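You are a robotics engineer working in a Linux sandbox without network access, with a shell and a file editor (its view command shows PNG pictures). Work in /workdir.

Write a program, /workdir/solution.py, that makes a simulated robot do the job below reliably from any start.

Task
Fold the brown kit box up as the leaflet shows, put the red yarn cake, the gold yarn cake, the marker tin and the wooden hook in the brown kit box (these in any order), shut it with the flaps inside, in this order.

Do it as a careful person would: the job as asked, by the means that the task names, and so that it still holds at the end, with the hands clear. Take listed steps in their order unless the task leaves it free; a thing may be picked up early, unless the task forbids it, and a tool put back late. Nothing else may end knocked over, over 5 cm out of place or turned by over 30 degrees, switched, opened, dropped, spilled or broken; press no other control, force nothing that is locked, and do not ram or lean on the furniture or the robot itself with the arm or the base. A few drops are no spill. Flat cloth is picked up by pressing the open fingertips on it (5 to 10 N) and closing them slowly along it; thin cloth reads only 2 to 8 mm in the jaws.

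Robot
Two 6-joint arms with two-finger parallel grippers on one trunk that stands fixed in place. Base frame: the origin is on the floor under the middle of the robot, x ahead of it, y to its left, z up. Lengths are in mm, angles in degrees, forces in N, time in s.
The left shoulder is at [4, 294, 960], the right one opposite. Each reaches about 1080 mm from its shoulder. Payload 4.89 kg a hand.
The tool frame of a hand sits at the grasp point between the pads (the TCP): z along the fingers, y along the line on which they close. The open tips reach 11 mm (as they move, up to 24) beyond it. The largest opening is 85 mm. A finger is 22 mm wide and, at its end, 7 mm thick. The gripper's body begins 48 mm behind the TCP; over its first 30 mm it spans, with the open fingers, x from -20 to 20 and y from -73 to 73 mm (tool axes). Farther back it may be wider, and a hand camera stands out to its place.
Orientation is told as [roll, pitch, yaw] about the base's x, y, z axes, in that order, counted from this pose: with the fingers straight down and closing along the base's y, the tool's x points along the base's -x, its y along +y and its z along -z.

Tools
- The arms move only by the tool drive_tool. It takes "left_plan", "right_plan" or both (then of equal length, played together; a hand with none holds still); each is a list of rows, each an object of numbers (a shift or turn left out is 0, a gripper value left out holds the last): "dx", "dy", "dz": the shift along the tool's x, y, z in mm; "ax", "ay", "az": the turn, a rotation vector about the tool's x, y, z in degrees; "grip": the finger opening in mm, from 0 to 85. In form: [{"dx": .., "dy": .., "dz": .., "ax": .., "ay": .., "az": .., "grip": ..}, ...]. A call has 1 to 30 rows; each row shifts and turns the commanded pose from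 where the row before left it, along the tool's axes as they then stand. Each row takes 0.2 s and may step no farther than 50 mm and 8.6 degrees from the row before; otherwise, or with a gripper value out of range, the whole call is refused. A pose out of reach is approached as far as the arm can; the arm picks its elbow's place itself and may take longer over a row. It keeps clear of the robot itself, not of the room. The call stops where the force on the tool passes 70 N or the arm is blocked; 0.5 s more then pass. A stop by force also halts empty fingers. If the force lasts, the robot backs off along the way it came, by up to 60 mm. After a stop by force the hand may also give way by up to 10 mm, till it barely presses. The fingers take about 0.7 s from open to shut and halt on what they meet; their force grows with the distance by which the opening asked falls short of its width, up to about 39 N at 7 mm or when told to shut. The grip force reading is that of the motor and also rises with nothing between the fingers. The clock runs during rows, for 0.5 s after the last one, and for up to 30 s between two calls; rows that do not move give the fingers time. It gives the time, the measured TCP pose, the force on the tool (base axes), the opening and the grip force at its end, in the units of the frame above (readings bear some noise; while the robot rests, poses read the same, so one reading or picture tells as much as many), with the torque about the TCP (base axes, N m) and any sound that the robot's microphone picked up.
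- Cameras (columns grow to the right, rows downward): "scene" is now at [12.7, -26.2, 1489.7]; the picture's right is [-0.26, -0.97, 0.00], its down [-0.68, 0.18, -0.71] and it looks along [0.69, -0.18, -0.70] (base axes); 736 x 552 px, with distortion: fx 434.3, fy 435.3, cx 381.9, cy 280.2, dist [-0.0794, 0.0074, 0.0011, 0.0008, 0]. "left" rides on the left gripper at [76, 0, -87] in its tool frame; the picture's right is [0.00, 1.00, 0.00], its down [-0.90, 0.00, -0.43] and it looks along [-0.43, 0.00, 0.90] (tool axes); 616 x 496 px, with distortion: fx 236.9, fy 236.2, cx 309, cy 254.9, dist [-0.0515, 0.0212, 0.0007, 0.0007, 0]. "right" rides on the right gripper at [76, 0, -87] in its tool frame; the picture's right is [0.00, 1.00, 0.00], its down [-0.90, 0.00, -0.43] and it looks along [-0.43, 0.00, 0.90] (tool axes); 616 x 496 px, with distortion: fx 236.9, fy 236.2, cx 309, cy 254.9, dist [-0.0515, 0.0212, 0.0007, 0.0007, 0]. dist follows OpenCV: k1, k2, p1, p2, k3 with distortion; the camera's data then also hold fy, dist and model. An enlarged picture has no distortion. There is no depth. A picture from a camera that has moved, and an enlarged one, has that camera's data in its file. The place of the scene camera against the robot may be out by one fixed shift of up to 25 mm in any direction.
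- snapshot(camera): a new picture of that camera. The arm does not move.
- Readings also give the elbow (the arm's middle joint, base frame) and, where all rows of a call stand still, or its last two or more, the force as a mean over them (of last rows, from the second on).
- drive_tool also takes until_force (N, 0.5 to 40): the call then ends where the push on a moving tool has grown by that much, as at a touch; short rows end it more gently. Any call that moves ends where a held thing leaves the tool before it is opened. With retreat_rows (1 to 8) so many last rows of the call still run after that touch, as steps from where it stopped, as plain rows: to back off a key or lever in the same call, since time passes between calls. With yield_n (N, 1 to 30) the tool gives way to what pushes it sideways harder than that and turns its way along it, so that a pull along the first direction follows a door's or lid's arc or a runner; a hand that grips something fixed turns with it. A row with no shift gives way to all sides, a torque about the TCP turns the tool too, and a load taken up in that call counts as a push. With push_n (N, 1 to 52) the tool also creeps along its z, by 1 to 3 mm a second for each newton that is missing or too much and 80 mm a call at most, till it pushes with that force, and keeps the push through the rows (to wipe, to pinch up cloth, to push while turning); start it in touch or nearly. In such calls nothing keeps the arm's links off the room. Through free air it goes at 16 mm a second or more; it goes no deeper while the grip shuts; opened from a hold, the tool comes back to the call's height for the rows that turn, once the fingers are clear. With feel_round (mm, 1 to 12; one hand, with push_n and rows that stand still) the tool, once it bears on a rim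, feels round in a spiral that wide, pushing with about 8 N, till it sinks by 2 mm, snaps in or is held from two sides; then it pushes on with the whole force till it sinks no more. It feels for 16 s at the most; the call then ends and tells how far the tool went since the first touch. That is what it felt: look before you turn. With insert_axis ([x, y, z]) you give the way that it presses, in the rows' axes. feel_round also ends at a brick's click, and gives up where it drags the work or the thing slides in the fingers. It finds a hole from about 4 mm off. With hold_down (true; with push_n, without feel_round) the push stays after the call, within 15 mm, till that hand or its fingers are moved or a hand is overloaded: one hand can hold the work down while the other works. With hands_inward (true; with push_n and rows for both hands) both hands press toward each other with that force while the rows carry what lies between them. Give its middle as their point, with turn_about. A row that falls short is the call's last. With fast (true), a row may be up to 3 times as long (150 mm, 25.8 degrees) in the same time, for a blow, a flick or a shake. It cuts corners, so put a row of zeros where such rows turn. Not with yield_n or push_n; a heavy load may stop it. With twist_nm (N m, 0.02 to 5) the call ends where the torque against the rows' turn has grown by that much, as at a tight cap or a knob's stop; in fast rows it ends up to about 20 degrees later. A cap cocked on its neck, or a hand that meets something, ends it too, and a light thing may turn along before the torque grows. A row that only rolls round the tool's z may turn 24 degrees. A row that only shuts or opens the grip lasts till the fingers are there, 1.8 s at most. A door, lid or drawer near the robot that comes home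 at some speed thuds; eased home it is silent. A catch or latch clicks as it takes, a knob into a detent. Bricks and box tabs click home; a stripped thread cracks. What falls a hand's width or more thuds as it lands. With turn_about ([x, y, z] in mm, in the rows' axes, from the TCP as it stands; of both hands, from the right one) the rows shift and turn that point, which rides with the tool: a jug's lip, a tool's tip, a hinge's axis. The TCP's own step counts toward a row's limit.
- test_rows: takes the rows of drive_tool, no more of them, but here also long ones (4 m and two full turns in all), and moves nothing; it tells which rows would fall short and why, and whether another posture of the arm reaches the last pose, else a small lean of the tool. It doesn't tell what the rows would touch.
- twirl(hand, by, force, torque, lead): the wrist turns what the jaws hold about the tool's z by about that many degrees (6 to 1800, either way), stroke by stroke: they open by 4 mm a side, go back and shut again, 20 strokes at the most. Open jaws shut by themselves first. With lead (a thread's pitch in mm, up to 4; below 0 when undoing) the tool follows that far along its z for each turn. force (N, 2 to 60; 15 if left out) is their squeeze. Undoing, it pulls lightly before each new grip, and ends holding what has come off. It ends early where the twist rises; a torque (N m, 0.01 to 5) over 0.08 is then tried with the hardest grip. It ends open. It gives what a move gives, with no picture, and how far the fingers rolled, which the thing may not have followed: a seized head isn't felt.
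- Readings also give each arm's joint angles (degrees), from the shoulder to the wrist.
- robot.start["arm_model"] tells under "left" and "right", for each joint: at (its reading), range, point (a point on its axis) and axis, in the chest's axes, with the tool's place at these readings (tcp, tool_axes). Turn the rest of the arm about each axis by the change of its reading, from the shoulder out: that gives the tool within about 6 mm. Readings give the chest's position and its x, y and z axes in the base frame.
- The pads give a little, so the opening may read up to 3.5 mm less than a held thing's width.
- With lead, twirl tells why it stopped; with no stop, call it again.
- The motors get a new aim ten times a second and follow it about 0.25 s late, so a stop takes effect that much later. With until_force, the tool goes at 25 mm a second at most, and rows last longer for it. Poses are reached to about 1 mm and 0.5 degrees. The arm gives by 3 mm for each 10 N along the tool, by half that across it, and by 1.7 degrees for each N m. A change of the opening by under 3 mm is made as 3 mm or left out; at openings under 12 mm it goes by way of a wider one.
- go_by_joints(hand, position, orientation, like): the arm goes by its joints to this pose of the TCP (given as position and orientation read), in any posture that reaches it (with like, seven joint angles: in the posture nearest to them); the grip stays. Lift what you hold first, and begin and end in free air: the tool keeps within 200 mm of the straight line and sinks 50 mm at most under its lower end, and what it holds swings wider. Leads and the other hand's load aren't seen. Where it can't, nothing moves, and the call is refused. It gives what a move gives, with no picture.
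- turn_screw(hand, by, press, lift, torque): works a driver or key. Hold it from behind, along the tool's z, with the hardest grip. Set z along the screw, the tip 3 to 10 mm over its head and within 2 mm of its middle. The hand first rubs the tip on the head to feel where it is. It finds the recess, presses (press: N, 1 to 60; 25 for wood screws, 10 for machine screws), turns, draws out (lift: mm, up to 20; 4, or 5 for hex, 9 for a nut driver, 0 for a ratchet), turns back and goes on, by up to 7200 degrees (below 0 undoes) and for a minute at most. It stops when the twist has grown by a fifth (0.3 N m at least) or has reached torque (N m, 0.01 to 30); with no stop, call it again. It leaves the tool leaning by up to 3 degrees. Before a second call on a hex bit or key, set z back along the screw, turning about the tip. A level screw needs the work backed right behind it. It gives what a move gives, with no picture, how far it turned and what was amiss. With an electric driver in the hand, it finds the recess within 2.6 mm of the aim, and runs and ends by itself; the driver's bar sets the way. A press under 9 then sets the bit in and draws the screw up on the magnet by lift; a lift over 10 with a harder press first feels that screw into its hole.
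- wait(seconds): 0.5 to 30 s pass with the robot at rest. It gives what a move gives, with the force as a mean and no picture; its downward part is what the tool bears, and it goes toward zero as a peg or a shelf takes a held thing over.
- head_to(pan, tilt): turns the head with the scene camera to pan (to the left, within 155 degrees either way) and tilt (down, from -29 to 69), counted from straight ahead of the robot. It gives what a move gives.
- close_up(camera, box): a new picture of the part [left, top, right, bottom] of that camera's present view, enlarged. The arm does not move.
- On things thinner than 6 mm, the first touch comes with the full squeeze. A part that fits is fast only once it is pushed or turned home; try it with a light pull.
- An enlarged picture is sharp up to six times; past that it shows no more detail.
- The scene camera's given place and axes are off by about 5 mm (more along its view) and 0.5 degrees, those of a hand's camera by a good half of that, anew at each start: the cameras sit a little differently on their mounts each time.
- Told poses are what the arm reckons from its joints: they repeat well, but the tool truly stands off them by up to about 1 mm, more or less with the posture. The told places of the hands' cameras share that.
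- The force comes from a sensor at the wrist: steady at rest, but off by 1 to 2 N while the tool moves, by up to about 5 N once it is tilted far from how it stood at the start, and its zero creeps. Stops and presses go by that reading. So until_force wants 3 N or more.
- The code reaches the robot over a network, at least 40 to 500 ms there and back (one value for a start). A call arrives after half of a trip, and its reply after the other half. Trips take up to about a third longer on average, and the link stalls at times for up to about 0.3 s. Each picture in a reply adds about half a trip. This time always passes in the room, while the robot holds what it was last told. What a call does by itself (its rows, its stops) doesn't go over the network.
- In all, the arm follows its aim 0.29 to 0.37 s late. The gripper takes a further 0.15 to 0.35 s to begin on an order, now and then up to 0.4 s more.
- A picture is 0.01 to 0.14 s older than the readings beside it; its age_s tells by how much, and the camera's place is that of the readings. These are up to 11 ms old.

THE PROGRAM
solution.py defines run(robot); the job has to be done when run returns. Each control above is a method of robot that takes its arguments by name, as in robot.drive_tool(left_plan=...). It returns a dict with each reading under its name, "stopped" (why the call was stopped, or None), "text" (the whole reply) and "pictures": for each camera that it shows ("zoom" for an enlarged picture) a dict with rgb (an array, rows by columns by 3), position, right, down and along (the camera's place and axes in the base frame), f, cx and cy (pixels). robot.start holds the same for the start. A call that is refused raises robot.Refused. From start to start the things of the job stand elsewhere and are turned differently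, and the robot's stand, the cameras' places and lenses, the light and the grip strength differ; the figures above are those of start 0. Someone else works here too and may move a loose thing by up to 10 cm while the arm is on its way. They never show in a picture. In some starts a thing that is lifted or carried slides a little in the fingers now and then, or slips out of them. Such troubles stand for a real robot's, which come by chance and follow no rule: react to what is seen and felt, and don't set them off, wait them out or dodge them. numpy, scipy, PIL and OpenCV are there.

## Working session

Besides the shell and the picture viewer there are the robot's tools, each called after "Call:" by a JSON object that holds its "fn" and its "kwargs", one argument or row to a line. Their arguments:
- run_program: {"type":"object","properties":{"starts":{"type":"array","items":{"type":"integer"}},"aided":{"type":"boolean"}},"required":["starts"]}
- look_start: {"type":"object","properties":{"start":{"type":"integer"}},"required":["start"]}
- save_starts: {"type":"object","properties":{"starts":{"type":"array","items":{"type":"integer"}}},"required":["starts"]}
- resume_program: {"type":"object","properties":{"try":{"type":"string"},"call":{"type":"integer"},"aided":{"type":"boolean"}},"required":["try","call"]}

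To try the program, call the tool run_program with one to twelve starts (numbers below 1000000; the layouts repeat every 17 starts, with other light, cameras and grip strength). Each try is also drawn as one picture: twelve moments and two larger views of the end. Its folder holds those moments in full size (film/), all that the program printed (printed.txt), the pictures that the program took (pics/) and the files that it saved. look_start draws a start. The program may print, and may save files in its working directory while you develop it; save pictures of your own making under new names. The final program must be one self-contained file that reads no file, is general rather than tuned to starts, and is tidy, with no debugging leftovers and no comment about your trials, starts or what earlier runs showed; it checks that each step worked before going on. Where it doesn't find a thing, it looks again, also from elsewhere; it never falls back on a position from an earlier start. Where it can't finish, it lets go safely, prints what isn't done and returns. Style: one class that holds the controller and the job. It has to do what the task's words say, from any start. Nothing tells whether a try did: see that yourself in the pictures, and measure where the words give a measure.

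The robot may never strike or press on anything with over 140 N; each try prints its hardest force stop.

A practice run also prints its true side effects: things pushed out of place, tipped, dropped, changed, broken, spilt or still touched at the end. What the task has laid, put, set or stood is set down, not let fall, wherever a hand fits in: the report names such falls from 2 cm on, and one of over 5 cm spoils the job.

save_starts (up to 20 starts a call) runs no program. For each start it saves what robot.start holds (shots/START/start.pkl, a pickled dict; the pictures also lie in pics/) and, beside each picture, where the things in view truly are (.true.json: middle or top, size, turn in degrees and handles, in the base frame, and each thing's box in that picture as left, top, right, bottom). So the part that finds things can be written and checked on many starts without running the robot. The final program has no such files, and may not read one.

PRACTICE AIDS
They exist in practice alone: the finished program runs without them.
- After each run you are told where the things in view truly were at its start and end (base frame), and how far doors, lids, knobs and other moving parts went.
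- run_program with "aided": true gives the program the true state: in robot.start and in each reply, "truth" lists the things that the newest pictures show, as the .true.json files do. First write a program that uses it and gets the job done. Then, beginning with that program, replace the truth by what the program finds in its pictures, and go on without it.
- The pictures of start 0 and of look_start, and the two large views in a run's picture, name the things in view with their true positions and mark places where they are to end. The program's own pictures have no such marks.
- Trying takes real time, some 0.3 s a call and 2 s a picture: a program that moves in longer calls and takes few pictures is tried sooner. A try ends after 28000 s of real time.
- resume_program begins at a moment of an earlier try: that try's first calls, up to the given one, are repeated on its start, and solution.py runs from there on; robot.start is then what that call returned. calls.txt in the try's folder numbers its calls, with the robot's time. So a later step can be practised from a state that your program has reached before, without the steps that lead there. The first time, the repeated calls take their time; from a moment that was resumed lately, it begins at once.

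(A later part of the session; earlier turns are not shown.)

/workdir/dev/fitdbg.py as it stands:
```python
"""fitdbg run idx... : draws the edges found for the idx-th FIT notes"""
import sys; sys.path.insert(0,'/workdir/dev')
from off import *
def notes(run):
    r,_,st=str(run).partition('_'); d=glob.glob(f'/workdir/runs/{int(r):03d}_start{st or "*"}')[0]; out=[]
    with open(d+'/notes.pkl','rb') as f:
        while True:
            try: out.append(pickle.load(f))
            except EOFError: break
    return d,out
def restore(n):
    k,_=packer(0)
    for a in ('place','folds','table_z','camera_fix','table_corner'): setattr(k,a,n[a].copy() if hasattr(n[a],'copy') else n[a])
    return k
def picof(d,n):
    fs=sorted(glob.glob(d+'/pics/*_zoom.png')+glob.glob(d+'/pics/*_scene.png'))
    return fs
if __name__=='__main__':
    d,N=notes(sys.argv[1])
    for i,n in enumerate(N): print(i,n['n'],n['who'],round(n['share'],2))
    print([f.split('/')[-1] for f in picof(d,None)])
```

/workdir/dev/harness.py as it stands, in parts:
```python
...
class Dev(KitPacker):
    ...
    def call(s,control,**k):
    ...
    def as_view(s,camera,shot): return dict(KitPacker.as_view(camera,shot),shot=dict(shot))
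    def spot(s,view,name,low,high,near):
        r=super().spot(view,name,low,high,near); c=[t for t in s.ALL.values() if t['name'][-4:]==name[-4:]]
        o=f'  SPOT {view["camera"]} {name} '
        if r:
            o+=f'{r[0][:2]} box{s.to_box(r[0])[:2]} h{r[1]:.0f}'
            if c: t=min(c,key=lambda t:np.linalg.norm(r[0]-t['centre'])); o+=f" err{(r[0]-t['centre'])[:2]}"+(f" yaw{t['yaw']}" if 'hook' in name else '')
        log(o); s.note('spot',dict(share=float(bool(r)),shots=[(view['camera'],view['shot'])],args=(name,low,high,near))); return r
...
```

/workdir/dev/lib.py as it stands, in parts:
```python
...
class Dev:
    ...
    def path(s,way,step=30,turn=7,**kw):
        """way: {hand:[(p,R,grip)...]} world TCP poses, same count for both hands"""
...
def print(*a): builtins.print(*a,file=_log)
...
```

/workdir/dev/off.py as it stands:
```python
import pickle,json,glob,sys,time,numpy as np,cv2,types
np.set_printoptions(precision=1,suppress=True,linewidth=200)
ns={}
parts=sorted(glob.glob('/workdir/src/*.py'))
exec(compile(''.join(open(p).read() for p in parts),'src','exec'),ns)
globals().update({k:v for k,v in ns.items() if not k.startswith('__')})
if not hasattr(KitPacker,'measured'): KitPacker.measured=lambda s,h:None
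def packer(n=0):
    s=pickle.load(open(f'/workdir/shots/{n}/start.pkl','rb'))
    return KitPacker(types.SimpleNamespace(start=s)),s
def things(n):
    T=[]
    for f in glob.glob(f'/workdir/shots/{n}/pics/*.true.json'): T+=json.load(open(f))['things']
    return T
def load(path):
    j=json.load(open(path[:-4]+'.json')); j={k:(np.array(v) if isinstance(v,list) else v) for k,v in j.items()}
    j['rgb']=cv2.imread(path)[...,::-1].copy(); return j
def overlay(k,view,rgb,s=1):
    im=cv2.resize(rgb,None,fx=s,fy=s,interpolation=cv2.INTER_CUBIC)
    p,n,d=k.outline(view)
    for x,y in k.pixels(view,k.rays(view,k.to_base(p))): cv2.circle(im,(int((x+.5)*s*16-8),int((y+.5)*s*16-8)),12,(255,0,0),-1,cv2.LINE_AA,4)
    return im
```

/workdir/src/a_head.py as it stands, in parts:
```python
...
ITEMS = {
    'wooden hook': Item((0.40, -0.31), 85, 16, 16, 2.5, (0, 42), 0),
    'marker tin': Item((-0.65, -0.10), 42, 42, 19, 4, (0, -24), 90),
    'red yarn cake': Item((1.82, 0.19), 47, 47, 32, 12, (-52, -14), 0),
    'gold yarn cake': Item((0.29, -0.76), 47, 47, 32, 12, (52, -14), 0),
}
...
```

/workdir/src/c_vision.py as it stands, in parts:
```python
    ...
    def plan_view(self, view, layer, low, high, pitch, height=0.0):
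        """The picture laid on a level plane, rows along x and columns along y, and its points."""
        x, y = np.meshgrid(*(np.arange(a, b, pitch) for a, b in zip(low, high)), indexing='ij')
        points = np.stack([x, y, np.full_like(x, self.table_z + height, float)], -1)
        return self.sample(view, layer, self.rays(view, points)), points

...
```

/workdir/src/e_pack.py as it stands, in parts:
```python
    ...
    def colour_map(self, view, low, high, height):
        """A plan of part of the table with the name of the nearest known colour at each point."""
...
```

```bash
cd /workdir; ./lg wooden 49_5 | head -60; ./lg marker 49_7 | sed -n '1,/== shut/p' | grep -vE "look_|close_up|wait L" | cut -c1-135
```

```text
== wooden call 296 t=625 LS=88 LF=90 LB=92 RS=88 RF=90 RB=90 IW=87 WT=92 FW=89 FL=62 LW=98 RW=98 LID=5 BW=42
 SPOT scene wooden hook [732.8 -336.7] box[61.1 -496.] h-19 err[-21.2 5.3] yaw-19.0
298 pick<pack R[62.5 -497.2 130.1] F[-0.4 0. -1.2] g85
299 look_down<pick wait L[0.6 0.3 0.4] R[-0.2 0.1 -0.5]
 SPOT right wooden hook [731.5 -336.] box[59.7 -495.2] h-18 err[-22.5 6.] yaw-19.0
303 look_down<pick wait L[0.5 0.2 0.1] R[0.2 0.5 -0.8]
 SPOT right wooden hook [731.7 -336.2] box[59.9 -495.5] h-19 err[-22.3 5.8] yaw-19.0
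305 pick<pack R[73. -499.4 4.2] F[-0.1 0.1 -0.5] g38
306 grip<pick R[73. -499.4 2.4] F[0.1 0.7 -0.3] g16
307 carry<put R[72.6 -499.2 45.7] F[0. 0.8 -1.6] g16 hook[81. -501. 52.]y-18
308 carry<put R[-12.2 -225.2 46.3] F[0.1 -0. -1.5] g16 hook[-3. -228. 53.]y-18
309 carry<put R[-13.4 -189.2 46.1] F[0.2 -0.1 -0.7] g16 hook[-4. -189. 53.]y0
 FIT 0.81 place[669. 158.9 0.3] moved[-0. -0.1 0.] err[-1. -0.1 0.3]
311 carry<put R[-13.5 -148.7 46.9] F[0.2 0.3 -0.9] g16 hook[-4. -149. 53.]y0
312 carry<put R[-13.8 -124.4 71.3] F[0.1 -0. -1.2] g16 hook[-5. -125. 78.]y0
313 carry<put R[-13.9 -12.6 72.] F[-0.4 -0.1 -0.8] g10 STOP stopped in row 5 (right hand): the held thing left the tool; the comma hook[0. -92. 8.]y1
314 carry<put wait L[0.4 0.1 0.6] R[-0.2 0.2 -0.4]
SETBACK the wooden hook slipped out of the fingers
315 back_off<attempt L[-266.7 323.2 266.7] F[-0. -0.1 0.]
317 back_off<attempt R[-14.2 -12.8 102.] F[0. 0.2 -1.2] g10
 SPOT scene wooden hook [657.1 71.1] box[-12.4 -87.7] h-1 err[-12.9 4.1] yaw1.0
320 pick<pack R[-13.2 -87.5 129.8] F[0.2 -0. -0.3] g85
321 look_down<pick wait L[0.1 0.2 0.8] R[-0.2 -0.2 -0.1]
 SPOT right wooden hook 
SETBACK the wooden hook was lost from sight
323 back_off<attempt L[-267.2 322.9 265.6] F[0.2 0.2 0.1]
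325 back_off<attempt R[-13.4 -88.2 159.8] F[0.3 0.7 -1.3] g85
 SPOT scene wooden hook 
 SPOT scene wooden hook 
329 look_into_box<find_item R[3.5 -11.9 123.2] F[0.3 0.7 -0.6] g85
330 look_down<look_into_box wait L[0.5 0.4 0.5] R[0.1 0.4 -0.3]
 SPOT right wooden hook 
332 find_item<pack R[-15.3 -241.5 228.1] F[0.7 1. -1.] g85
333 look_down<find_item wait L[-0.3 0.3 0.3] R[0.4 1.4 -1.2]
 SPOT right wooden hook 
335 find_item<pack R[-18.4 -510.8 228.7] F[0.1 1. -0.6] g85
336 look_down<find_item wait L[0.1 0.5 0.4] R[0.1 0.9 -0.8]
 SPOT right wooden hook 
338 find_item<pack R[181.9 -512.2 228.5] F[0.3 1.2 -0.7] g85
339 look_down<find_item wait L[0.1 -0.1 -0.2] R[-0.2 0.8 -1.1]
 SPOT right wooden hook 
341 find_item<pack R[185.3 -244.1 228.6] F[0.7 0.2 -0.6] g85
342 look_down<find_item wait L[-0.1 -0.2 0.2] R[0.4 0.4 -0.8]
 SPOT right wooden hook 
344 find_item<pack R[178.5 -176.8 227.6] F[0.1 0.1 -0.7] g85
345 look_down<find_item wait L[0.2 0.2 0.1] R[0.3 0.1 -0.7]
 SPOT right wooden hook 
SETBACK the wooden hook was not found
347 back_off<attempt L[-267.6 321.7 266.6] F[0.1 0.7 -0.5]
349 back_off<attempt R[176.7 -176.7 236.9] F[0.8 0.9 -1.] g85
 SPOT scene wooden hook [658.2 70.7] box[-11.3 -88.1] h-1 err[-11.8 3.7] yaw1.0
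353 pick<pack R[-9.8 -88.5 128.] F[0.2 0.7 -0.6] g85
354 look_down<pick wait L[0.4 0.4 0.1] R[0.6 0.8 -0.4]
 SPOT right wooden hook 
SETBACK the wooden hook was lost from sight
356 back_off<attempt L[-267.2 322.5 265.7] F[0.4 0.2 0.1]
358 back_off<attempt R[-9.8 -89.1 158.2] F[-0.3 0.4 -1.4] g85
 SPOT scene wooden hook [657.1 71.2] box[-12.5 -87.6] h-0 err[-12.9 4.2] yaw1.0
361 pick<pack R[-11. -89. 129.7] F[0. 0.3 -1.] g85
362 look_down<pick wait L[-0.4 0.2 0.5] R[0.1 0.3 -0.7]
== marker call 338 t=710 LS=89 LF=90 LB=92 RS=89 RF=90 RB=90 IW=85 WT=94 FW=89 FL=60 LW=98 RW=99 LID=5 BW=42
 SPOT scene marker tin [674.7 -324.] box[-45.6 -433.4] h-23 err[0.7 -2.]
341 pick<pack R[-44.8 -434.7 131.2] F[0.1 0.6 -0.1] g85
 SPOT right marker tin [676.1 -321.5] box[-44.2 -430.9] h16 err[2.1 0.5]
 SPOT right marker tin [677.1 -322.1] box[-43.3 -431.4] h4 err[3.1 -0.1]
348 pick<pack R[-44.1 -430.6 8.8] F[0. 0.4 0.4] g64
349 grip<pick R[-44.1 -430.6 4.6] F[0. 0.3 0.7] g42
350 carry<put R[-44.4 -430.6 48.1] F[0.7 0.4 -0.3] g42 tin[-46. -430. 53.]y159
351 carry<put R[-0.2 -229.8 48.7] F[0.4 0.6 -0.2] g42 tin[-2. -230. 53.]y159
352 carry<put R[0.8 -189.7 46.6] F[0.7 0.6 0.9] g31 STOP stopped in row 13 (right hand): the held thing left the tool; the comm tin[3. 
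SETBACK the marker tin slipped out of the fingers
354 back_off<attempt L[-315.9 371.7 266.1] F[-1.9 -0.9 0.6]
356 back_off<attempt R[0.7 -189.8 76.7] F[0.4 0.5 0.4] g35
 SPOT scene marker tin [721.1 -104.4] box[2. -214.] h-5 err[-0.9 -1.4]
359 pick<pack R[-0.2 -213.9 129.9] F[0.6 1. -0.5] g85
 SPOT right marker tin [723.7 -102.2] box[4.6 -211.8] h30 err[1.7 0.8]
 SPOT right marker tin [723.9 -103.2] box[4.8 -212.8] h2 err[1.9 -0.2]
366 pick<pack R[4.9 -211.9 8.3] F[0.1 0.1 0.2] g64
367 grip<pick R[4.9 -212. 4.] F[0.1 0.4 0.2] g42
368 carry<put R[4.7 -211.8 48.1] F[0.6 0.8 0.4] g42 tin[3. -213. 54.]y-123
369 carry<put R[-0.1 -229.7 48.1] F[0.5 0.7 0.2] g42 tin[-2. -230. 53.]y-123
370 carry<put R[0.6 -190.1 47.8] F[0.7 0.1 0.] g42 tin[0. -193. 53.]y-32
 FIT 0.66 place[718. 109.7 0.3] moved[0.1 0.1 -0.] err[-2. 1.7 0.3]
372 carry<put R[-0.4 -150.1 48.1] F[0.1 -0.2 -0.3] g42 tin[-1. -153. 53.]y-32
373 carry<put R[-0.8 -125.2 72.] F[0.2 0.1 -0.5] g42 tin[-1. -128. 78.]y-32
374 carry<put R[-0.5 -24. 71.9] F[0.6 -0. 0.4] g42 tin[-0. -27. 77.]y-32
375 put<pack R[-0.3 -24.6 6.9] F[-0.2 0.9 1.9] g42 STOP touch tin[-0. -27. 13.]y-32
376 grip<let_go R[-0.3 -24.6 8.8] F[0. 0.9 1.] g53
377 let_go<put R[-0.1 -24.8 78.4] F[0.6 0.4 0.5] g53
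 SPOT right marker tin [721.8 81.8] box[3.6 -27.9] h-37 err[3.8 -1.2]
== red call 380 t=782 LS=89 LF=90 LB=92 RS=89 RF=90 RB=90 IW=85 WT=94 FW=89 FL=60 LW=98 RW=99 LID=5 BW=42
 SPOT scene red yarn cake [779.9 -496.4] box[58.6 -606.5] h-32 err[2.9 -3.4]
383 pick<pack R[57.8 -609.1 144.3] F[0.2 0.3 0.4] g85
 SPOT right red yarn cake [779.8 -493.4] box[58.5 -603.4] h0 err[2.8 -0.4]
 SPOT right red yarn cake [781.4 -493.3] box[60.1 -603.4] h3 err[4.4 -0.3]
390 pick<pack R[58.3 -603.5 16.7] F[0.5 0.7 0.9] g69
391 grip<pick R[58.3 -603.5 11.9] F[0.1 0.8 1.2] g47
392 carry<put R[59.2 -602.3 55.1] F[-0.2 0.2 0.6] g47 cake[57. -602. 59.]y155
393 carry<put R[-54. -229.7 56.] F[0.5 -0. 0.9] g47 cake[-56. -230. 60.]y156 cake[87. -447. 16.]y25
394 carry<put R[-54.5 -189.7 55.9] F[0.6 0.4 0.1] g47 cake[-57. -190. 60.]y156
 FIT 0.67 place[717.9 109.4 0.4] moved[-0.1 -0.3 0.1] err[-2.1 1.4 0.4]
396 carry<put R[-55.2 -149.9 55.8] F[-0.1 0.7 0.4] g47 cake[-57. -150. 60.]y156
397 carry<put R[-54.9 -124.2 81.6] F[0.6 0.3 0.7] g47 cake[-57. -125. 86.]y156
398 carry<put R[-55.9 -13.4 81.3] F[0.6 0.2 0.4] g47 cake[-58. -14. 86.]y156
399 put<pack R[-55.3 -13.4 14.6] F[1. 0.2 1.2] g47 STOP touch cake[-57. -14. 19.]y156
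400 grip<let_go R[-55.3 -13.4 16.4] F[0.4 -0.3 0.9] g56
401 let_go<put R[-55.5 -13.5 86.9] F[1.2 1. 0.] g56
 SPOT right red yarn cake [662.1 94.4] box[-55.9 -14.6] h-3 err[1.1 -0.6]
== gold call 404 t=824 LS=89 LF=90 LB=92 RS=89 RF=90 RB=90 IW=85 WT=94 FW=89 FL=60 LW=98 RW=99 LID=5 BW=42
 SPOT scene gold yarn cake [809.6 -339.5] box[88.7 -449.5] h-21 err[2.6 -2.5]
407 pick<pack R[88.7 -450.2 143.4] F[0.5 0.3 1.4] g85
 SPOT right gold yarn cake [809.8 -336.7] box[89. -446.7] h14 err[2.8 0.3]
 SPOT right gold yarn cake [811.3 -337.1] box[90.4 -447.1] h7 err[4.3 -0.1]
414 pick<pack R[88.6 -446.4 17.4] F[0.8 1.2 0.4] g69
415 grip<pick R[88.6 -446.4 12.6] F[0.9 1. 0.7] g47
416 carry<put R[88.3 -446.4 56.6] F[0.5 0.4 0.] g47 cake[86. -447. 60.]y25
417 carry<put R[51. -230. 56.5] F[0.3 -0.1 0.] g46 cake[50. -230. 54.]y27
418 carry<put R[50.4 -189.6 56.3] F[0.3 0.3 0.1] g46 cake[49. -190. 48.]y27
 FIT 0.67 place[718.1 109.8 0.2] moved[0.2 0.4 -0.1] err[-1.9 0.8 0.2]
420 carry<put R[51.1 -149.7 56.3] F[0.6 0.3 0.7] g46 cake[49. -150. 48.]y27
421 carry<put R[50.4 -124.5 81.7] F[0.2 0.4 0.2] g46 cake[48. -125. 73.]y27
422 carry<put R[50.2 -13.6 81.4] F[0.1 -0. 0.3] g46 cake[48. -14. 73.]y27
423 put<pack R[50.4 -13.3 27.5] F[1.1 0.7 1.9] g46 STOP touch cake[49. -14. 19.]y27
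SETBACK the gold yarn cake did not go down to the floor of the box
424 set_aside<back_off R[51.2 -170.1 87.9] F[0.7 -0.3 0.3] g46 cake[49. -170. 75.]y27
425 set_aside<back_off R[50.7 -170.3 29.4] F[0.4 0.7 0.8] g46 STOP touch cake[49. -171. 16.]y27
426 grip<let_go R[50.7 -170.3 31.1] F[0.5 1. 0.3] g56
427 let_go<set_aside R[51.1 -170.4 100.2] F[0.4 0.6 0.1] g56
428 back_off<attempt L[-316.7 371.6 266.3] F[-1.8 -0.4 0.]
430 back_off<attempt R[50.6 -170.3 130.8] F[0. 0.3 -0.3] g56
 SPOT scene gold yarn cake [768.2 -61.5] box[49.5 -171.5] h-2 err[0.2 -0.5]
433 pick<pack R[52.1 -173.4 148.6] F[0.5 -0.2 0.6] g85
 SPOT right gold yarn cake [770. -59.7] box[51.3 -169.8] h33 err[2. 1.3]
 SPOT right gold yarn cake [771.2 -60.8] box[52.4 -170.8] h6 err[3.2 0.2]
440 pick<pack R[50.9 -169.2 16.1] F[1. 0.6 0.9] g69
441 grip<pick R[51.1 -169.5 11.3] F[0. 0.7 0.7] g46
442 carry<put R[51.4 -168.4 54.7] F[0.5 0.5 -0.3] g46 cake[49. -169. 60.]y27
443 carry<put R[52.5 -229.6 55.1] F[0.7 0.6 0.1] g46 cake[50. -230. 60.]y27
444 carry<put R[52.2 -188.6 55.2] F[0.6 0.3 0.4] g46 cake[50. -189. 60.]y28
 FIT 0.65 place[717.9 109.5 0.3] moved[-0.1 -0.3 0.1] err[-2.1 0.5 0.3]
446 carry<put R[52.4 -148.8 55.5] F[0.7 -0.3 0.1] g46 cake[50. -149. 60.]y28
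447 carry<put R[52.3 -123.8 80.5] F[0.7 0.5 0.3] g46 cake[50. -125. 85.]y28
448 carry<put R[51.9 -12.6 80.5] F[1.2 0.4 0.4] g46 cake[50. -13. 85.]y28
449 put<pack R[52.2 -12.5 14.1] F[0.4 0.3 1.4] g46 STOP touch cake[50. -13. 19.]y28
450 grip<let_go R[52.3 -12.5 15.8] F[0. 0.5 0.6] g56
451 let_go<put R[52.6 -12.9 86.] F[0.7 0.5 0.2] g56
 SPOT right gold yarn cake [772.7 96.2] box[54.6 -13.6] h0 err[4.7 -0.8]
== shut_lid call 454 t=908 LS=89 LF=90 LB=92 RS=89 RF=90 RB=90 IW=85 WT=94 FW=89 FL=60 LW=98 RW=99 LID=5 BW=42
```

```bash
cd /workdir; cat /tmp/r2.py | head -12; cat > dev/spotdbg.py <<'EOF'
"""spotdbg run call... : plan views and colour maps of the SPOT notes at these call numbers"""
import sys; sys.path.insert(0,'/workdir/dev')
from fitdbg import *
PAL={'table':(60,60,90),'card':(200,160,90),'shaded card':(140,100,40),'floor':(90,90,90),'wooden hook':(255,0,255),'marker tin':(0,200,200),'red yarn cake':(255,0,0),'gold yarn cake':(255,255,0)}
def paint(m):
    o=np.zeros(m.shape+(3,),np.uint8)
    for n,c in PAL.items(): o[m==n]=c
    return o
if __name__=='__main__':
    d,N=notes(sys.argv[1]); ims=[]
    for n in N:
        if n['kind']=='spot' and str(n['n']) in sys.argv[2:]:
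            k=restore(n); k.table_tint=n['table_tint']; cam,shot=n['shots'][0]; v=k.as_view(cam,shot); name,low,high,near=n['args']
            print(n['n'],k.spot(v,name,low,high,near))
            low,high=(near-130,near+130) if cam!='scene' else (k.place[:2]-(130,230),k.place[:2]+(130,30)); h=ITEMS[name].height/2
            m,_=k.colour_map(v,low,high,h); v['rgb']=shot['rgb'].astype(np.float32); rgb,_=k.plan_view(v,'rgb',low,high,0.65,h)
            ims.append(np.vstack([np.nan_to_num(rgb[:400,:400]).astype(np.uint8),cv2.resize(paint(m),(400,400),interpolation=0)]))
    cv2.imwrite('/workdir/pics/sheet.png',np.hstack(ims)[...,::-1])
EOF
python3 dev/spotdbg.py 49_5 319 322 334; ./pr 49_6 | grep -E "fold_ear<.*wait" | cut -c1-100;  ./pr 49_7 | grep -E "fold_ear<.*wait" | cut -c1-100; ./lg lock_front 49_7 | sed -n '/touch_down<pin/,/== crease/p'
```

```text
import sys; sys.path.insert(0,'dev')
from off import *
COL={'table':(60,60,90),'card':(200,160,90),'shaded card':(140,100,40),'marker tin':(0,200,200),'red yarn cake':(255,0,0),'gold yarn cake':(255,255,0),'wooden hook':(255,0,255)}
def paint(c):
    im=np.zeros(c.shape+(3,),np.uint8)
    for a,b in COL.items(): im[c==a]=b
    return im
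if __name__=='__main__':
  ims=[]
  for n,cam in ((3,'scene'),(4,'scene'),(8,'scene'),(11,'scene'),(13,'scene'),(15,'scene'),(3,'right'),(4,'right'),(7,'right'),(8,'right'),(10,'right'),(13,'right')):
    k,s=packer(n); t=[t for t in things(n) if 'hook' in t['name']][0]; c=vec(*t['centre'][:2])
    v=k.as_view(cam,s['pictures'][cam]); m,_=k.colour_map(v,c-110,c+110,8); lg,_=k.plan_view(v,'logs',c-110,c+110,1,8)
319 (array([657.1,  71.1, 748.1]), -1.4980137994655003)
322 None
334 None
230 touch_down<pin L[78.4 -75.4 58.8] F[-0.5 0.6 0.4] STOP touch
231 push<pin L[78.6 -74.8 55.3] F[3.9 0.2 24.3] HEARD click, click IW=89 WT=90
232 grip<press_tabs R[-19.8 -71.6 9.] F[0.7 -1.9 0.4] g9 WT=92
233 push<press_tabs L[78.5 -74.6 54.9] F[-2.3 1.3 34.6]
234 grip<press_tabs R[-19.5 -71.5 8.7] F[0.3 0.2 0.3] g14 IW=85 WT=94
235 grip<press_tabs R[-19.6 -71.7 10.2] F[0.3 0.5 0.1] g30
 FIT 0.59 place[718.5 108.3 -0.4] moved[-1.1 0.7 -0.5] err[-1.5 -0.7 -0.4]
 FIT 0.59 place[718.5 108.3 -0.4] moved[-1.1 0.7 -0.5] err[-1.5 -0.7 -0.4]
 FIT 0.64 place[718.5 108.3 -0.4] moved[-1.1 0.8 -0.5] err[-1.5 -0.7 -0.4]
 FIT 0.97 place[718.4 108.2 -0.4] moved[-1.2 0.7 -0.5] err[-1.6 -0.8 -0.4]
 FOLDS {'front wall': 90, 'inner wall': 90}
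== crease_lid call 238 t=502 LS=89 LF=90 LB=92 RS=89 RF=90 RB=90 IW=85 WT=94 FW=89
244 touch_down<pin R[0.3 169.1 9.5] F[0. -0.2 0.6] STOP touch
245 push<pin R[0.2 169. 9.] F[-1. -3.7 34.9]
 FIT 0.68 place[718.3 108.2 -0.4] moved[-0.1 0.1 -0.] err[-2.7 -0.8 -0.4]
250 break_crease<fold_up L[-0.1 326.9 -2.2] F[-1.2 -0.1 0.2]
251 push<break_crease L[0.1 325.2 -2.7] F[-1.3 17.5 -0.3]
252 push<break_crease L[0. 319.3 20.2] F[-0.5 13.2 2.7] FL=32
253 break_crease<fold_up L[-0.1 299.3 37.1] F[-1.2 5.2 3.1] FL=69
254 break_crease<fold_up L[0.1 327.2 60.3] F[-1.3 -0.5 -0.1] FL=32
258 bend<fold_up L[0.8 272.6 32.2] F[-2.3 3.5 1.1] FL=110
259 steady_force<bend wait L[-2. 3.3 1.3] R[-0.8 -3.9 34.5]
260 bend<fold_up L[0.4 311.2 22.3] F[-1. -0.6 -0.2] FL=60
261 steady_force<bend wait L[-1. -0.6 -0.3] R[-0.3 -3.7 34.7]
 FIT 0.65 place[718.3 108.4 -0.3] moved[-0. 0.2 0.1] err[-2.7 -0.6 -0.3]
267 break_crease<fold_up L[-149.6 215.5 -3.1] F[-1.5 -0.7 0.4]
268 push<break_crease L[-143.8 215.1 -2.9] F[-8.6 -0.9 -0.3]
269 push<break_crease L[-138.7 215.5 18.3] F[-9.2 0.1 -1.1] LW=30
270 break_crease<fold_up L[-118. 215.1 38.1] F[-4.8 0.7 -0.3] LW=68
271 break_crease<fold_up L[-145.6 215.4 62.] F[-1.5 -0.2 -0.7] LW=32
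275 bend<fold_up L[-69.9 215.3 7.8] F[-1.6 0.7 3.6] LW=170
276 steady_force<bend wait L[-1.4 0.9 3.4] R[0.2 -2.9 34.3]
277 bend<fold_up L[-132.9 215.2 23.6] F[-1.3 -0. -0.1] LW=98
278 steady_force<bend wait L[-1.4 -0.1 0.2] R[-0.2 -2.8 34.4]
 FIT 0.71 place[718.3 108.8 -0.3] moved[-0. 0.4 0.] err[-2.7 -0.2 -0.3]
284 touch_down<break_crease L[154.4 213.9 1.3] F[-1.1 0.1 1.2] STOP touch
285 break_crease<fold_up L[150.4 215.4 1.] F[0.2 0. 2.5]
286 push<break_crease L[148.2 215.9 1.3] F[13.2 1.3 0.2]
287 push<break_crease L[142. 216.1 23.5] F[6.4 1.1 -0.8] RW=32
288 break_crease<fold_up L[123.5 215.5 40.2] F[4.1 1.7 2.6] RW=67
289 break_crease<fold_up L[149.9 214.7 60.1] F[-1. 0.3 0.] RW=31
293 bend<fold_up L[71.5 215.2 7.4] F[0. -1.3 4.4] RW=172
294 steady_force<bend wait L[-0.4 -1.8 4.5] R[-0.7 -2.1 34.3]
295 bend<fold_up L[132.5 215.2 23.5] F[-1.6 -0.2 0.1] RW=99
296 steady_force<bend wait L[-1.6 -0.3 0.2] R[-0.8 -2.4 35.]
== raise_lid call 296 t=614 LS=89 LF=90 LB=92 RS=89 RF=90 RB=90 IW=85 WT=94 FW=89 FL=60 LW=98 RW=99
 FIT 0.93 place[718.2 108.2 -0.1] moved[-0.1 -0.6 0.1] err[-1.8 -0.8 -0.1]
303 touch_down<pin R[-0.4 -10.6 8.6] F[0.4 0.3 -0.2] STOP touch
304 push<pin R[-0.6 -10.5 8.4] F[0.8 1.2 19.5]
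 FIT 0.84 place[718.3 108.3 -0.1] moved[0.1 0.2 0.] err[-1.7 -0.7 -0.1]
309 raise_lid<attempt L[0.1 260.6 -22.2] F[-0.1 0.5 0.6]
310 raise_lid<attempt L[-0.6 54.1 153.1] F[-0.7 2.2 0.6] LID=17 BW=90
311 raise_lid<attempt wait L[-0.8 1.6 0.8] R[0.7 0.8 19.7]
312 raise_lid<attempt L[-0.1 327.7 72.6] F[-0.7 0.1 0.8] BW=42
 FIT 0.54 place[717.9 107.4 -0.2] moved[-0.4 -0.9 -0.1] err[-2.1 -0.6 -0.2]
 FIT 0.66 place[717.9 109.3 0.3] moved[-0.4 1. 0.4] err[-2.1 1.3 0.3]
 FOLDS {'front wall': 90, 'inner wall': 90, 'back wall': 43, 'lid': 4}
== wooden call 315 t=671 LS=89 LF=90 LB=92 RS=89 RF=90 RB=90 IW=85 WT=94 FW=89 FL=60 LW=98 RW=99 LID=5 BW=42
 SPOT scene wooden hook [897.4 -408.6] box[177. -518.8] h-68 err[-5.6 21.4] yaw-71.0
317 pick<pack R[176.7 -517.7 130.5] F[0.4 0.2 0.9] g85
318 look_down<pick wait L[-0.8 0.1 0.5] R[0. 0.1 0.9]
 SPOT right wooden hook [895.3 -406.4] box[174.9 -516.5] h-70 err[-7.7 23.6] yaw-71.0
322 look_down<pick wait L[-1. 0.1 0.4] R[1. 0.4 0.8]
 SPOT right wooden hook [895.2 -407.] box[174.8 -517.2] h-71 err[-7.8 23.] yaw-71.0
324 pick<pack R[179.5 -528.4 4.6] F[-0.4 -0.1 1.1] g38
325 grip<pick R[179.5 -528.4 2.4] F[-0. -0.2 0.8] g16
326 carry<put R[179.2 -528.5 46.9] F[0.2 0.3 0.7] g16 hook[182. -540. 53.]y-71
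327 carry<put R[-3.7 -216.4 46.1] F[0.9 0.3 0.4] g16 hook[-0. -228. 52.]y-71
328 carry<put R[-12.5 -188.9 46.5] F[-0.1 0.4 -0.1] g16 hook[-1. -189. 52.]y0
 FIT 0.67 place[717.9 109.6 0.3] moved[0. 0.3 0.] err[-2.1 1.6 0.3]
330 carry<put R[-12.5 -149.1 46.1] F[0.6 0.1 0.4] g16 hook[-1. -150. 52.]y0
331 carry<put R[-12.8 -123.8 70.9] F[0.6 0.3 -0.1] g16 hook[-2. -125. 77.]y0
332 carry<put R[-12.4 42.7 70.8] F[0.5 0.4 0.2] g16 hook[-1. 42. 77.]y0
333 put<pack R[-12.7 42.8 5.4] F[0. 0.6 1.2] g16 STOP touch hook[-1. 42. 12.]y0
334 grip<let_go R[-12.7 42.8 6.1] F[0.1 0.6 0.1] g26
335 let_go<put R[-12.6 43.2 75.8] F[0.3 0.6 -0.2] g26
336 look_into_box<pack R[0. -9.8 125.3] F[0.4 -0. 0.] g85
337 look_down<look_into_box wait L[-2.2 0.4 0.9] R[0.3 0.2 0.]
 SPOT right wooden hook [694. 153.1] box[-23.7 43.7] h0 err[-23. 1.1] yaw0.0
== marker call 338 t=710 LS=89 LF=90 LB=92 RS=89 RF=90 RB=90 IW=85 WT=94 FW=89 FL=60 LW=98 RW=99 LID=5 BW=42
 SPOT scene marker tin [674.7 -324.] box[-45.6 -433.4] h-23 err[0.7 -2.]
341 pick<pack R[-44.8 -434.7 131.2] F[0.1 0.6 -0.1] g85
342 look_down<pick wait L[-2. 0. 0.4] R[-0.2 0.7 0.]
 SPOT right marker tin [676.1 -321.5] box[-44.2 -430.9] h16 err[2.1 0.5]
346 look_down<pick wait L[-1.9 -0.1 0.6] R[-0.1 0.3 0.5]
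 SPOT right marker tin [677.1 -322.1] box[-43.3 -431.4] h4 err[3.1 -0.1]
348 pick<pack R[-44.1 -430.6 8.8] F[0. 0.4 0.4] g64
349 grip<pick R[-44.1 -430.6 4.6] F[0. 0.3 0.7] g42
350 carry<put R[-44.4 -430.6 48.1] F[0.7 0.4 -0.3] g42 tin[-46. -430. 53.]y159
351 carry<put R[-0.2 -229.8 48.7] F[0.4 0.6 -0.2] g42 tin[-2. -230. 53.]y159
352 carry<put R[0.8 -189.7 46.6] F[0.7 0.6 0.9] g31 STOP stopped in row 13 (right hand): the held thing left the tool; the comm tin[3. -213. 9.]y-123
353 carry<put wait L[-1.6 0. 0.6] R[0.7 0.3 0.8]
SETBACK the marker tin slipped out of the fingers
354 back_off<attempt L[-315.9 371.7 266.1] F[-1.9 -0.9 0.6]
356 back_off<attempt R[0.7 -189.8 76.7] F[0.4 0.5 0.4] g35
 SPOT scene marker tin [721.1 -104.4] box[2. -214.] h-5 err[-0.9 -1.4]
359 pick<pack R[-0.2 -213.9 129.9] F[0.6 1. -0.5] g85
360 look_down<pick wait L[-1.6 -0.1 0.5] R[0.4 0.4 0.2]
 SPOT right marker tin [723.7 -102.2] box[4.6 -211.8] h30 err[1.7 0.8]
364 look_down<pick wait L[-1.5 -0.2 0.6] R[0.2 0.9 0.4]
 SPOT right marker tin [723.9 -103.2] box[4.8 -212.8] h2 err[1.9 -0.2]
366 pick<pack R[4.9 -211.9 8.3] F[0.1 0.1 0.2] g64
367 grip<pick R[4.9 -212. 4.] F[0.1 0.4 0.2] g42
368 carry<put R[4.7 -211.8 48.1] F[0.6 0.8 0.4] g42 tin[3. -213. 54.]y-123
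369 carry<put R[-0.1 -229.7 48.1] F[0.5 0.7 0.2] g42 tin[-2. -230. 53.]y-123
370 carry<put R[0.6 -190.1 47.8] F[0.7 0.1 0.] g42 tin[0. -193. 53.]y-32
 FIT 0.66 place[718. 109.7 0.3] moved[0.1 0.1 -0.] err[-2. 1.7 0.3]
372 carry<put R[-0.4 -150.1 48.1] F[0.1 -0.2 -0.3] g42 tin[-1. -153. 53.]y-32
373 carry<put R[-0.8 -125.2 72.] F[0.2 0.1 -0.5] g42 tin[-1. -128. 78.]y-32
374 carry<put R[-0.5 -24. 71.9] F[0.6 -0. 0.4] g42 tin[-0. -27. 77.]y-32
375 put<pack R[-0.3 -24.6 6.9] F[-0.2 0.9 1.9] g42 STOP touch tin[-0. -27. 13.]y-32
376 grip<let_go R[-0.3 -24.6 8.8] F[0. 0.9 1.] g53
377 let_go<put R[-0.1 -24.8 78.4] F[0.6 0.4 0.5] g53
378 look_into_box<pack R[-0. -10.1 124.5] F[0.4 0.5 0.2] g85
379 look_down<look_into_box wait L[-1.6 -0.8 0.4] R[0.4 0.7 -0.1]
 SPOT right marker tin [721.8 81.8] box[3.6 -27.9] h-37 err[3.8 -1.2]
== red call 380 t=782 LS=89 LF=90 LB=92 RS=89 RF=90 RB=90 IW=85 WT=94 FW=89 FL=60 LW=98 RW=99 LID=5 BW=42
 SPOT scene red yarn cake [779.9 -496.4] box[58.6 -606.5] h-32 err[2.9 -3.4]
383 pick<pack R[57.8 -609.1 144.3] F[0.2 0.3 0.4] g85
384 look_down<pick wait L[-1.4 -0.1 0.3] R[0. 0. 0.3]
 SPOT right red yarn cake [779.8 -493.4] box[58.5 -603.4] h0 err[2.8 -0.4]
388 look_down<pick wait L[-1.2 0. 0.4] R[0.3 -0. 0.1]
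 SPOT right red yarn cake [781.4 -493.3] box[60.1 -603.4] h3 err[4.4 -0.3]
390 pick<pack R[58.3 -603.5 16.7] F[0.5 0.7 0.9] g69
391 grip<pick R[58.3 -603.5 11.9] F[0.1 0.8 1.2] g47
392 carry<put R[59.2 -602.3 55.1] F[-0.2 0.2 0.6] g47 cake[57. -602. 59.]y155
393 carry<put R[-54. -229.7 56.] F[0.5 -0. 0.9] g47 cake[-56. -230. 60.]y156 cake[87. -447. 16.]y25
394 carry<put R[-54.5 -189.7 55.9] F[0.6 0.4 0.1] g47 cake[-57. -190. 60.]y156
 FIT 0.67 place[717.9 109.4 0.4] moved[-0.1 -0.3 0.1] err[-2.1 1.4 0.4]
396 carry<put R[-55.2 -149.9 55.8] F[-0.1 0.7 0.4] g47 cake[-57. -150. 60.]y156
397 carry<put R[-54.9 -124.2 81.6] F[0.6 0.3 0.7] g47 cake[-57. -125. 86.]y156
398 carry<put R[-55.9 -13.4 81.3] F[0.6 0.2 0.4] g47 cake[-58. -14. 86.]y156
399 put<pack R[-55.3 -13.4 14.6] F[1. 0.2 1.2] g47 STOP touch cake[-57. -14. 19.]y156
400 grip<let_go R[-55.3 -13.4 16.4] F[0.4 -0.3 0.9] g56
401 let_go<put R[-55.5 -13.5 86.9] F[1.2 1. 0.] g56
402 look_into_box<pack R[-0.3 -10. 125.1] F[1.6 0.3 0.4] g85
403 look_down<look_into_box wait L[-1.4 -0.5 -0.1] R[-0.1 0.3 0.6]
 SPOT right red yarn cake [662.1 94.4] box[-55.9 -14.6] h-3 err[1.1 -0.6]
== gold call 404 t=824 LS=89 LF=90 LB=92 RS=89 RF=90 RB=90 IW=85 WT=94 FW=89 FL=60 LW=98 RW=99 LID=5 BW=42
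 SPOT scene gold yarn cake [809.6 -339.5] box[88.7 -449.5] h-21 err[2.6 -2.5]
407 pick<pack R[88.7 -450.2 143.4] F[0.5 0.3 1.4] g85
408 look_down<pick wait L[-1.9 -0.7 0.2] R[0.2 -0.1 0.4]
 SPOT right gold yarn cake [809.8 -336.7] box[89. -446.7] h14 err[2.8 0.3]
412 look_down<pick wait L[-1.9 -0.2 0.2] R[0.4 0.4 0.1]
 SPOT right gold yarn cake [811.3 -337.1] box[90.4 -447.1] h7 err[4.3 -0.1]
414 pick<pack R[88.6 -446.4 17.4] F[0.8 1.2 0.4] g69
415 grip<pick R[88.6 -446.4 12.6] F[0.9 1. 0.7] g47
416 carry<put R[88.3 -446.4 56.6] F[0.5 0.4 0.] g47 cake[86. -447. 60.]y25
417 carry<put R[51. -230. 56.5] F[0.3 -0.1 0.] g46 cake[50. -230. 54.]y27
418 carry<put R[50.4 -189.6 56.3] F[0.3 0.3 0.1] g46 cake[49. -190. 48.]y27
 FIT 0.67 place[718.1 109.8 0.2] moved[0.2 0.4 -0.1] err[-1.9 0.8 0.2]
420 carry<put R[51.1 -149.7 56.3] F[0.6 0.3 0.7] g46 cake[49. -150. 48.]y27
421 carry<put R[50.4 -124.5 81.7] F[0.2 0.4 0.2] g46 cake[48. -125. 73.]y27
422 carry<put R[50.2 -13.6 81.4] F[0.1 -0. 0.3] g46 cake[48. -14. 73.]y27
423 put<pack R[50.4 -13.3 27.5] F[1.1 0.7 1.9] g46 STOP touch cake[49. -14. 19.]y27
SETBACK the gold yarn cake did not go down to the floor of the box
424 set_aside<back_off R[51.2 -170.1 87.9] F[0.7 -0.3 0.3] g46 cake[49. -170. 75.]y27
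425 set_aside<back_off R[50.7 -170.3 29.4] F[0.4 0.7 0.8] g46 STOP touch cake[49. -171. 16.]y27
426 grip<let_go R[50.7 -170.3 31.1] F[0.5 1. 0.3] g56
427 let_go<set_aside R[51.1 -170.4 100.2] F[0.4 0.6 0.1] g56
428 back_off<attempt L[-316.7 371.6 266.3] F[-1.8 -0.4 0.]
430 back_off<attempt R[50.6 -170.3 130.8] F[0. 0.3 -0.3] g56
 SPOT scene gold yarn cake [768.2 -61.5] box[49.5 -171.5] h-2 err[0.2 -0.5]
433 pick<pack R[52.1 -173.4 148.6] F[0.5 -0.2 0.6] g85
434 look_down<pick wait L[-1.9 1. -0.4] R[0.3 -0. 0.6]
 SPOT right gold yarn cake [770. -59.7] box[51.3 -169.8] h33 err[2. 1.3]
438 look_down<pick wait L[-2. 0.2 -0.2] R[0.4 0.6 0.2]
 SPOT right gold yarn cake [771.2 -60.8] box[52.4 -170.8] h6 err[3.2 0.2]
440 pick<pack R[50.9 -169.2 16.1] F[1. 0.6 0.9] g69
441 grip<pick R[51.1 -169.5 11.3] F[0. 0.7 0.7] g46
442 carry<put R[51.4 -168.4 54.7] F[0.5 0.5 -0.3] g46 cake[49. -169. 60.]y27
443 carry<put R[52.5 -229.6 55.1] F[0.7 0.6 0.1] g46 cake[50. -230. 60.]y27
444 carry<put R[52.2 -188.6 55.2] F[0.6 0.3 0.4] g46 cake[50. -189. 60.]y28
 FIT 0.65 place[717.9 109.5 0.3] moved[-0.1 -0.3 0.1] err[-2.1 0.5 0.3]
446 carry<put R[52.4 -148.8 55.5] F[0.7 -0.3 0.1] g46 cake[50. -149. 60.]y28
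447 carry<put R[52.3 -123.8 80.5] F[0.7 0.5 0.3] g46 cake[50. -125. 85.]y28
448 carry<put R[51.9 -12.6 80.5] F[1.2 0.4 0.4] g46 cake[50. -13. 85.]y28
449 put<pack R[52.2 -12.5 14.1] F[0.4 0.3 1.4] g46 STOP touch cake[50. -13. 19.]y28
450 grip<let_go R[52.3 -12.5 15.8] F[0. 0.5 0.6] g56
451 let_go<put R[52.6 -12.9 86.] F[0.7 0.5 0.2] g56
452 look_into_box<pack R[0.6 -10.5 124.9] F[0.4 -0.1 1.] g85
453 look_down<look_into_box wait L[-1.2 0.2 0.2] R[0.2 0.7 1.]
 SPOT right gold yarn cake [772.7 96.2] box[54.6 -13.6] h0 err[4.7 -0.8]
== shut_lid call 454 t=908 LS=89 LF=90 LB=92 RS=89 RF=90 RB=90 IW=85 WT=94 FW=89 FL=60 LW=98 RW=99 LID=5 BW=42
 FIT 0.68 place[717.9 110. 0.2] moved[0. 0.5 -0.1] err[-2.1 1. 0.2]
460 touch_down<pin R[-0.6 -76.6 55.] F[-0.3 -0.1 -0.1] STOP touch
461 push<pin R[0.5 -76.5 54.] F[0.9 -2.7 14.3]
 FIT 0.63 place[718.2 112.4 0.1] moved[0.3 2.4 -0.1] err[-1.8 3.4 0.1]
466 shut_lid<attempt L[-0.5 49.3 73.] F[-0.6 0.6 3.4] g76 LID=52 BW=90
467 shut_lid<attempt L[-0.1 49.2 63.2] F[-1.2 0.3 3.3] g76 LID=59
468 shut_lid<attempt R[-1.9 -85.9 50.3] F[0. 0.2 -0.2]
469 shut_lid<attempt R[-1.9 -116.2 60.7] F[0.2 0.6 -0.6]
472 shut_lid<attempt R[-0.6 -95.4 79.5] F[-0.1 -1. 0.3] FL=64
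473 shut_lid<attempt R[-0.2 -87.3 71.4] F[-0. -2.4 0.5] FL=80
474 shut_lid<attempt R[-0.5 -79.4 64.7] F[0.5 -1.9 0.7] FL=94
475 shut_lid<attempt R[-0.9 -72.2 59.4] F[1. -2.2 1.] FL=105
476 shut_lid<attempt L[0.3 47.7 61.8] F[-1.6 2.3 5.2] g77 FL=108 LID=64
477 shut_lid<attempt L[0.3 45.8 60.9] F[-2.3 1.8 8.1] g78 FL=111 LID=67
478 shut_lid<attempt L[0.3 44.5 56.6] F[-0.8 1.9 5.6] g78 FL=108 LID=78 BW=87
479 shut_lid<attempt R[-0.2 -83. 61.6] F[0.6 0.1 0.4] FL=93 LID=79 LB=91
480 shut_lid<attempt R[0. -141.4 109.1] F[0.6 0.3 0.2]
481 shut_lid<attempt L[-0. 43. 51.4] F[-1.5 1.2 2.9] g77 LID=85
482 shut_lid<attempt L[-0.2 42.5 47.7] F[-1.1 0.9 2.4] g76 BW=90 LID=89 FL=91
483 shut_lid<attempt wait L[-1. 0.8 2.3] R[0.7 0.3 -0.1]
484 shut_lid<attempt L[0. 45.5 50.3] F[-1.6 -0.2 -0.3] g76 BW=88 LID=92
485 shut_lid<attempt L[0.1 61.8 81.5] F[-1.5 0.2 0.4] g76 FL=88
488 shut_lid<attempt wait L[-1.6 -0.2 0.6] R[0.2 0.4 0.2]
 FIT 0.52 place[718. 106.4 -0.] moved[-0.3 -6. -0.2] err[-2. -0.6 -0.]
 FIT 0.89 place[717.9 106.5 -0.1] moved[-0.4 -5.9 -0.2] err[-2.1 -0.5 -0.1]
 FIT 0.62 place[717.9 106.1 0.1] moved[-0.4 -6.3 -0.] err[-2.1 -0.9 0.1]
 FIT 0.46 place[717.9 106.4 -0.1] moved[-0.3 -6. -0.2] err[-2.1 -0.6 -0.1]
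 FIT 0.55 place[718. 106.4 -0.1] moved[-0.3 -6. -0.2] err[-2. -0.6 -0.1]
 FIT 0.46 place[718. 106.4 -0.1] moved[-0.3 -6. -0.2] err[-2. -0.6 -0.1]
 FIT 1.00 place[718. 106.7 -0.2] moved[-0.3 -5.6 -0.3] err[-2. -0.3 -0.2]
 FOLDS {'front wall': 90, 'inner wall': 90, 'back wall': 88, 'lid': 92}
== end call 489 t=976 LS=89 LF=90 LB=91 RS=89 RF=90 RB=90 IW=85 WT=94 FW=90 FL=88 LW=98 RW=99 LID=92 BW=88
```

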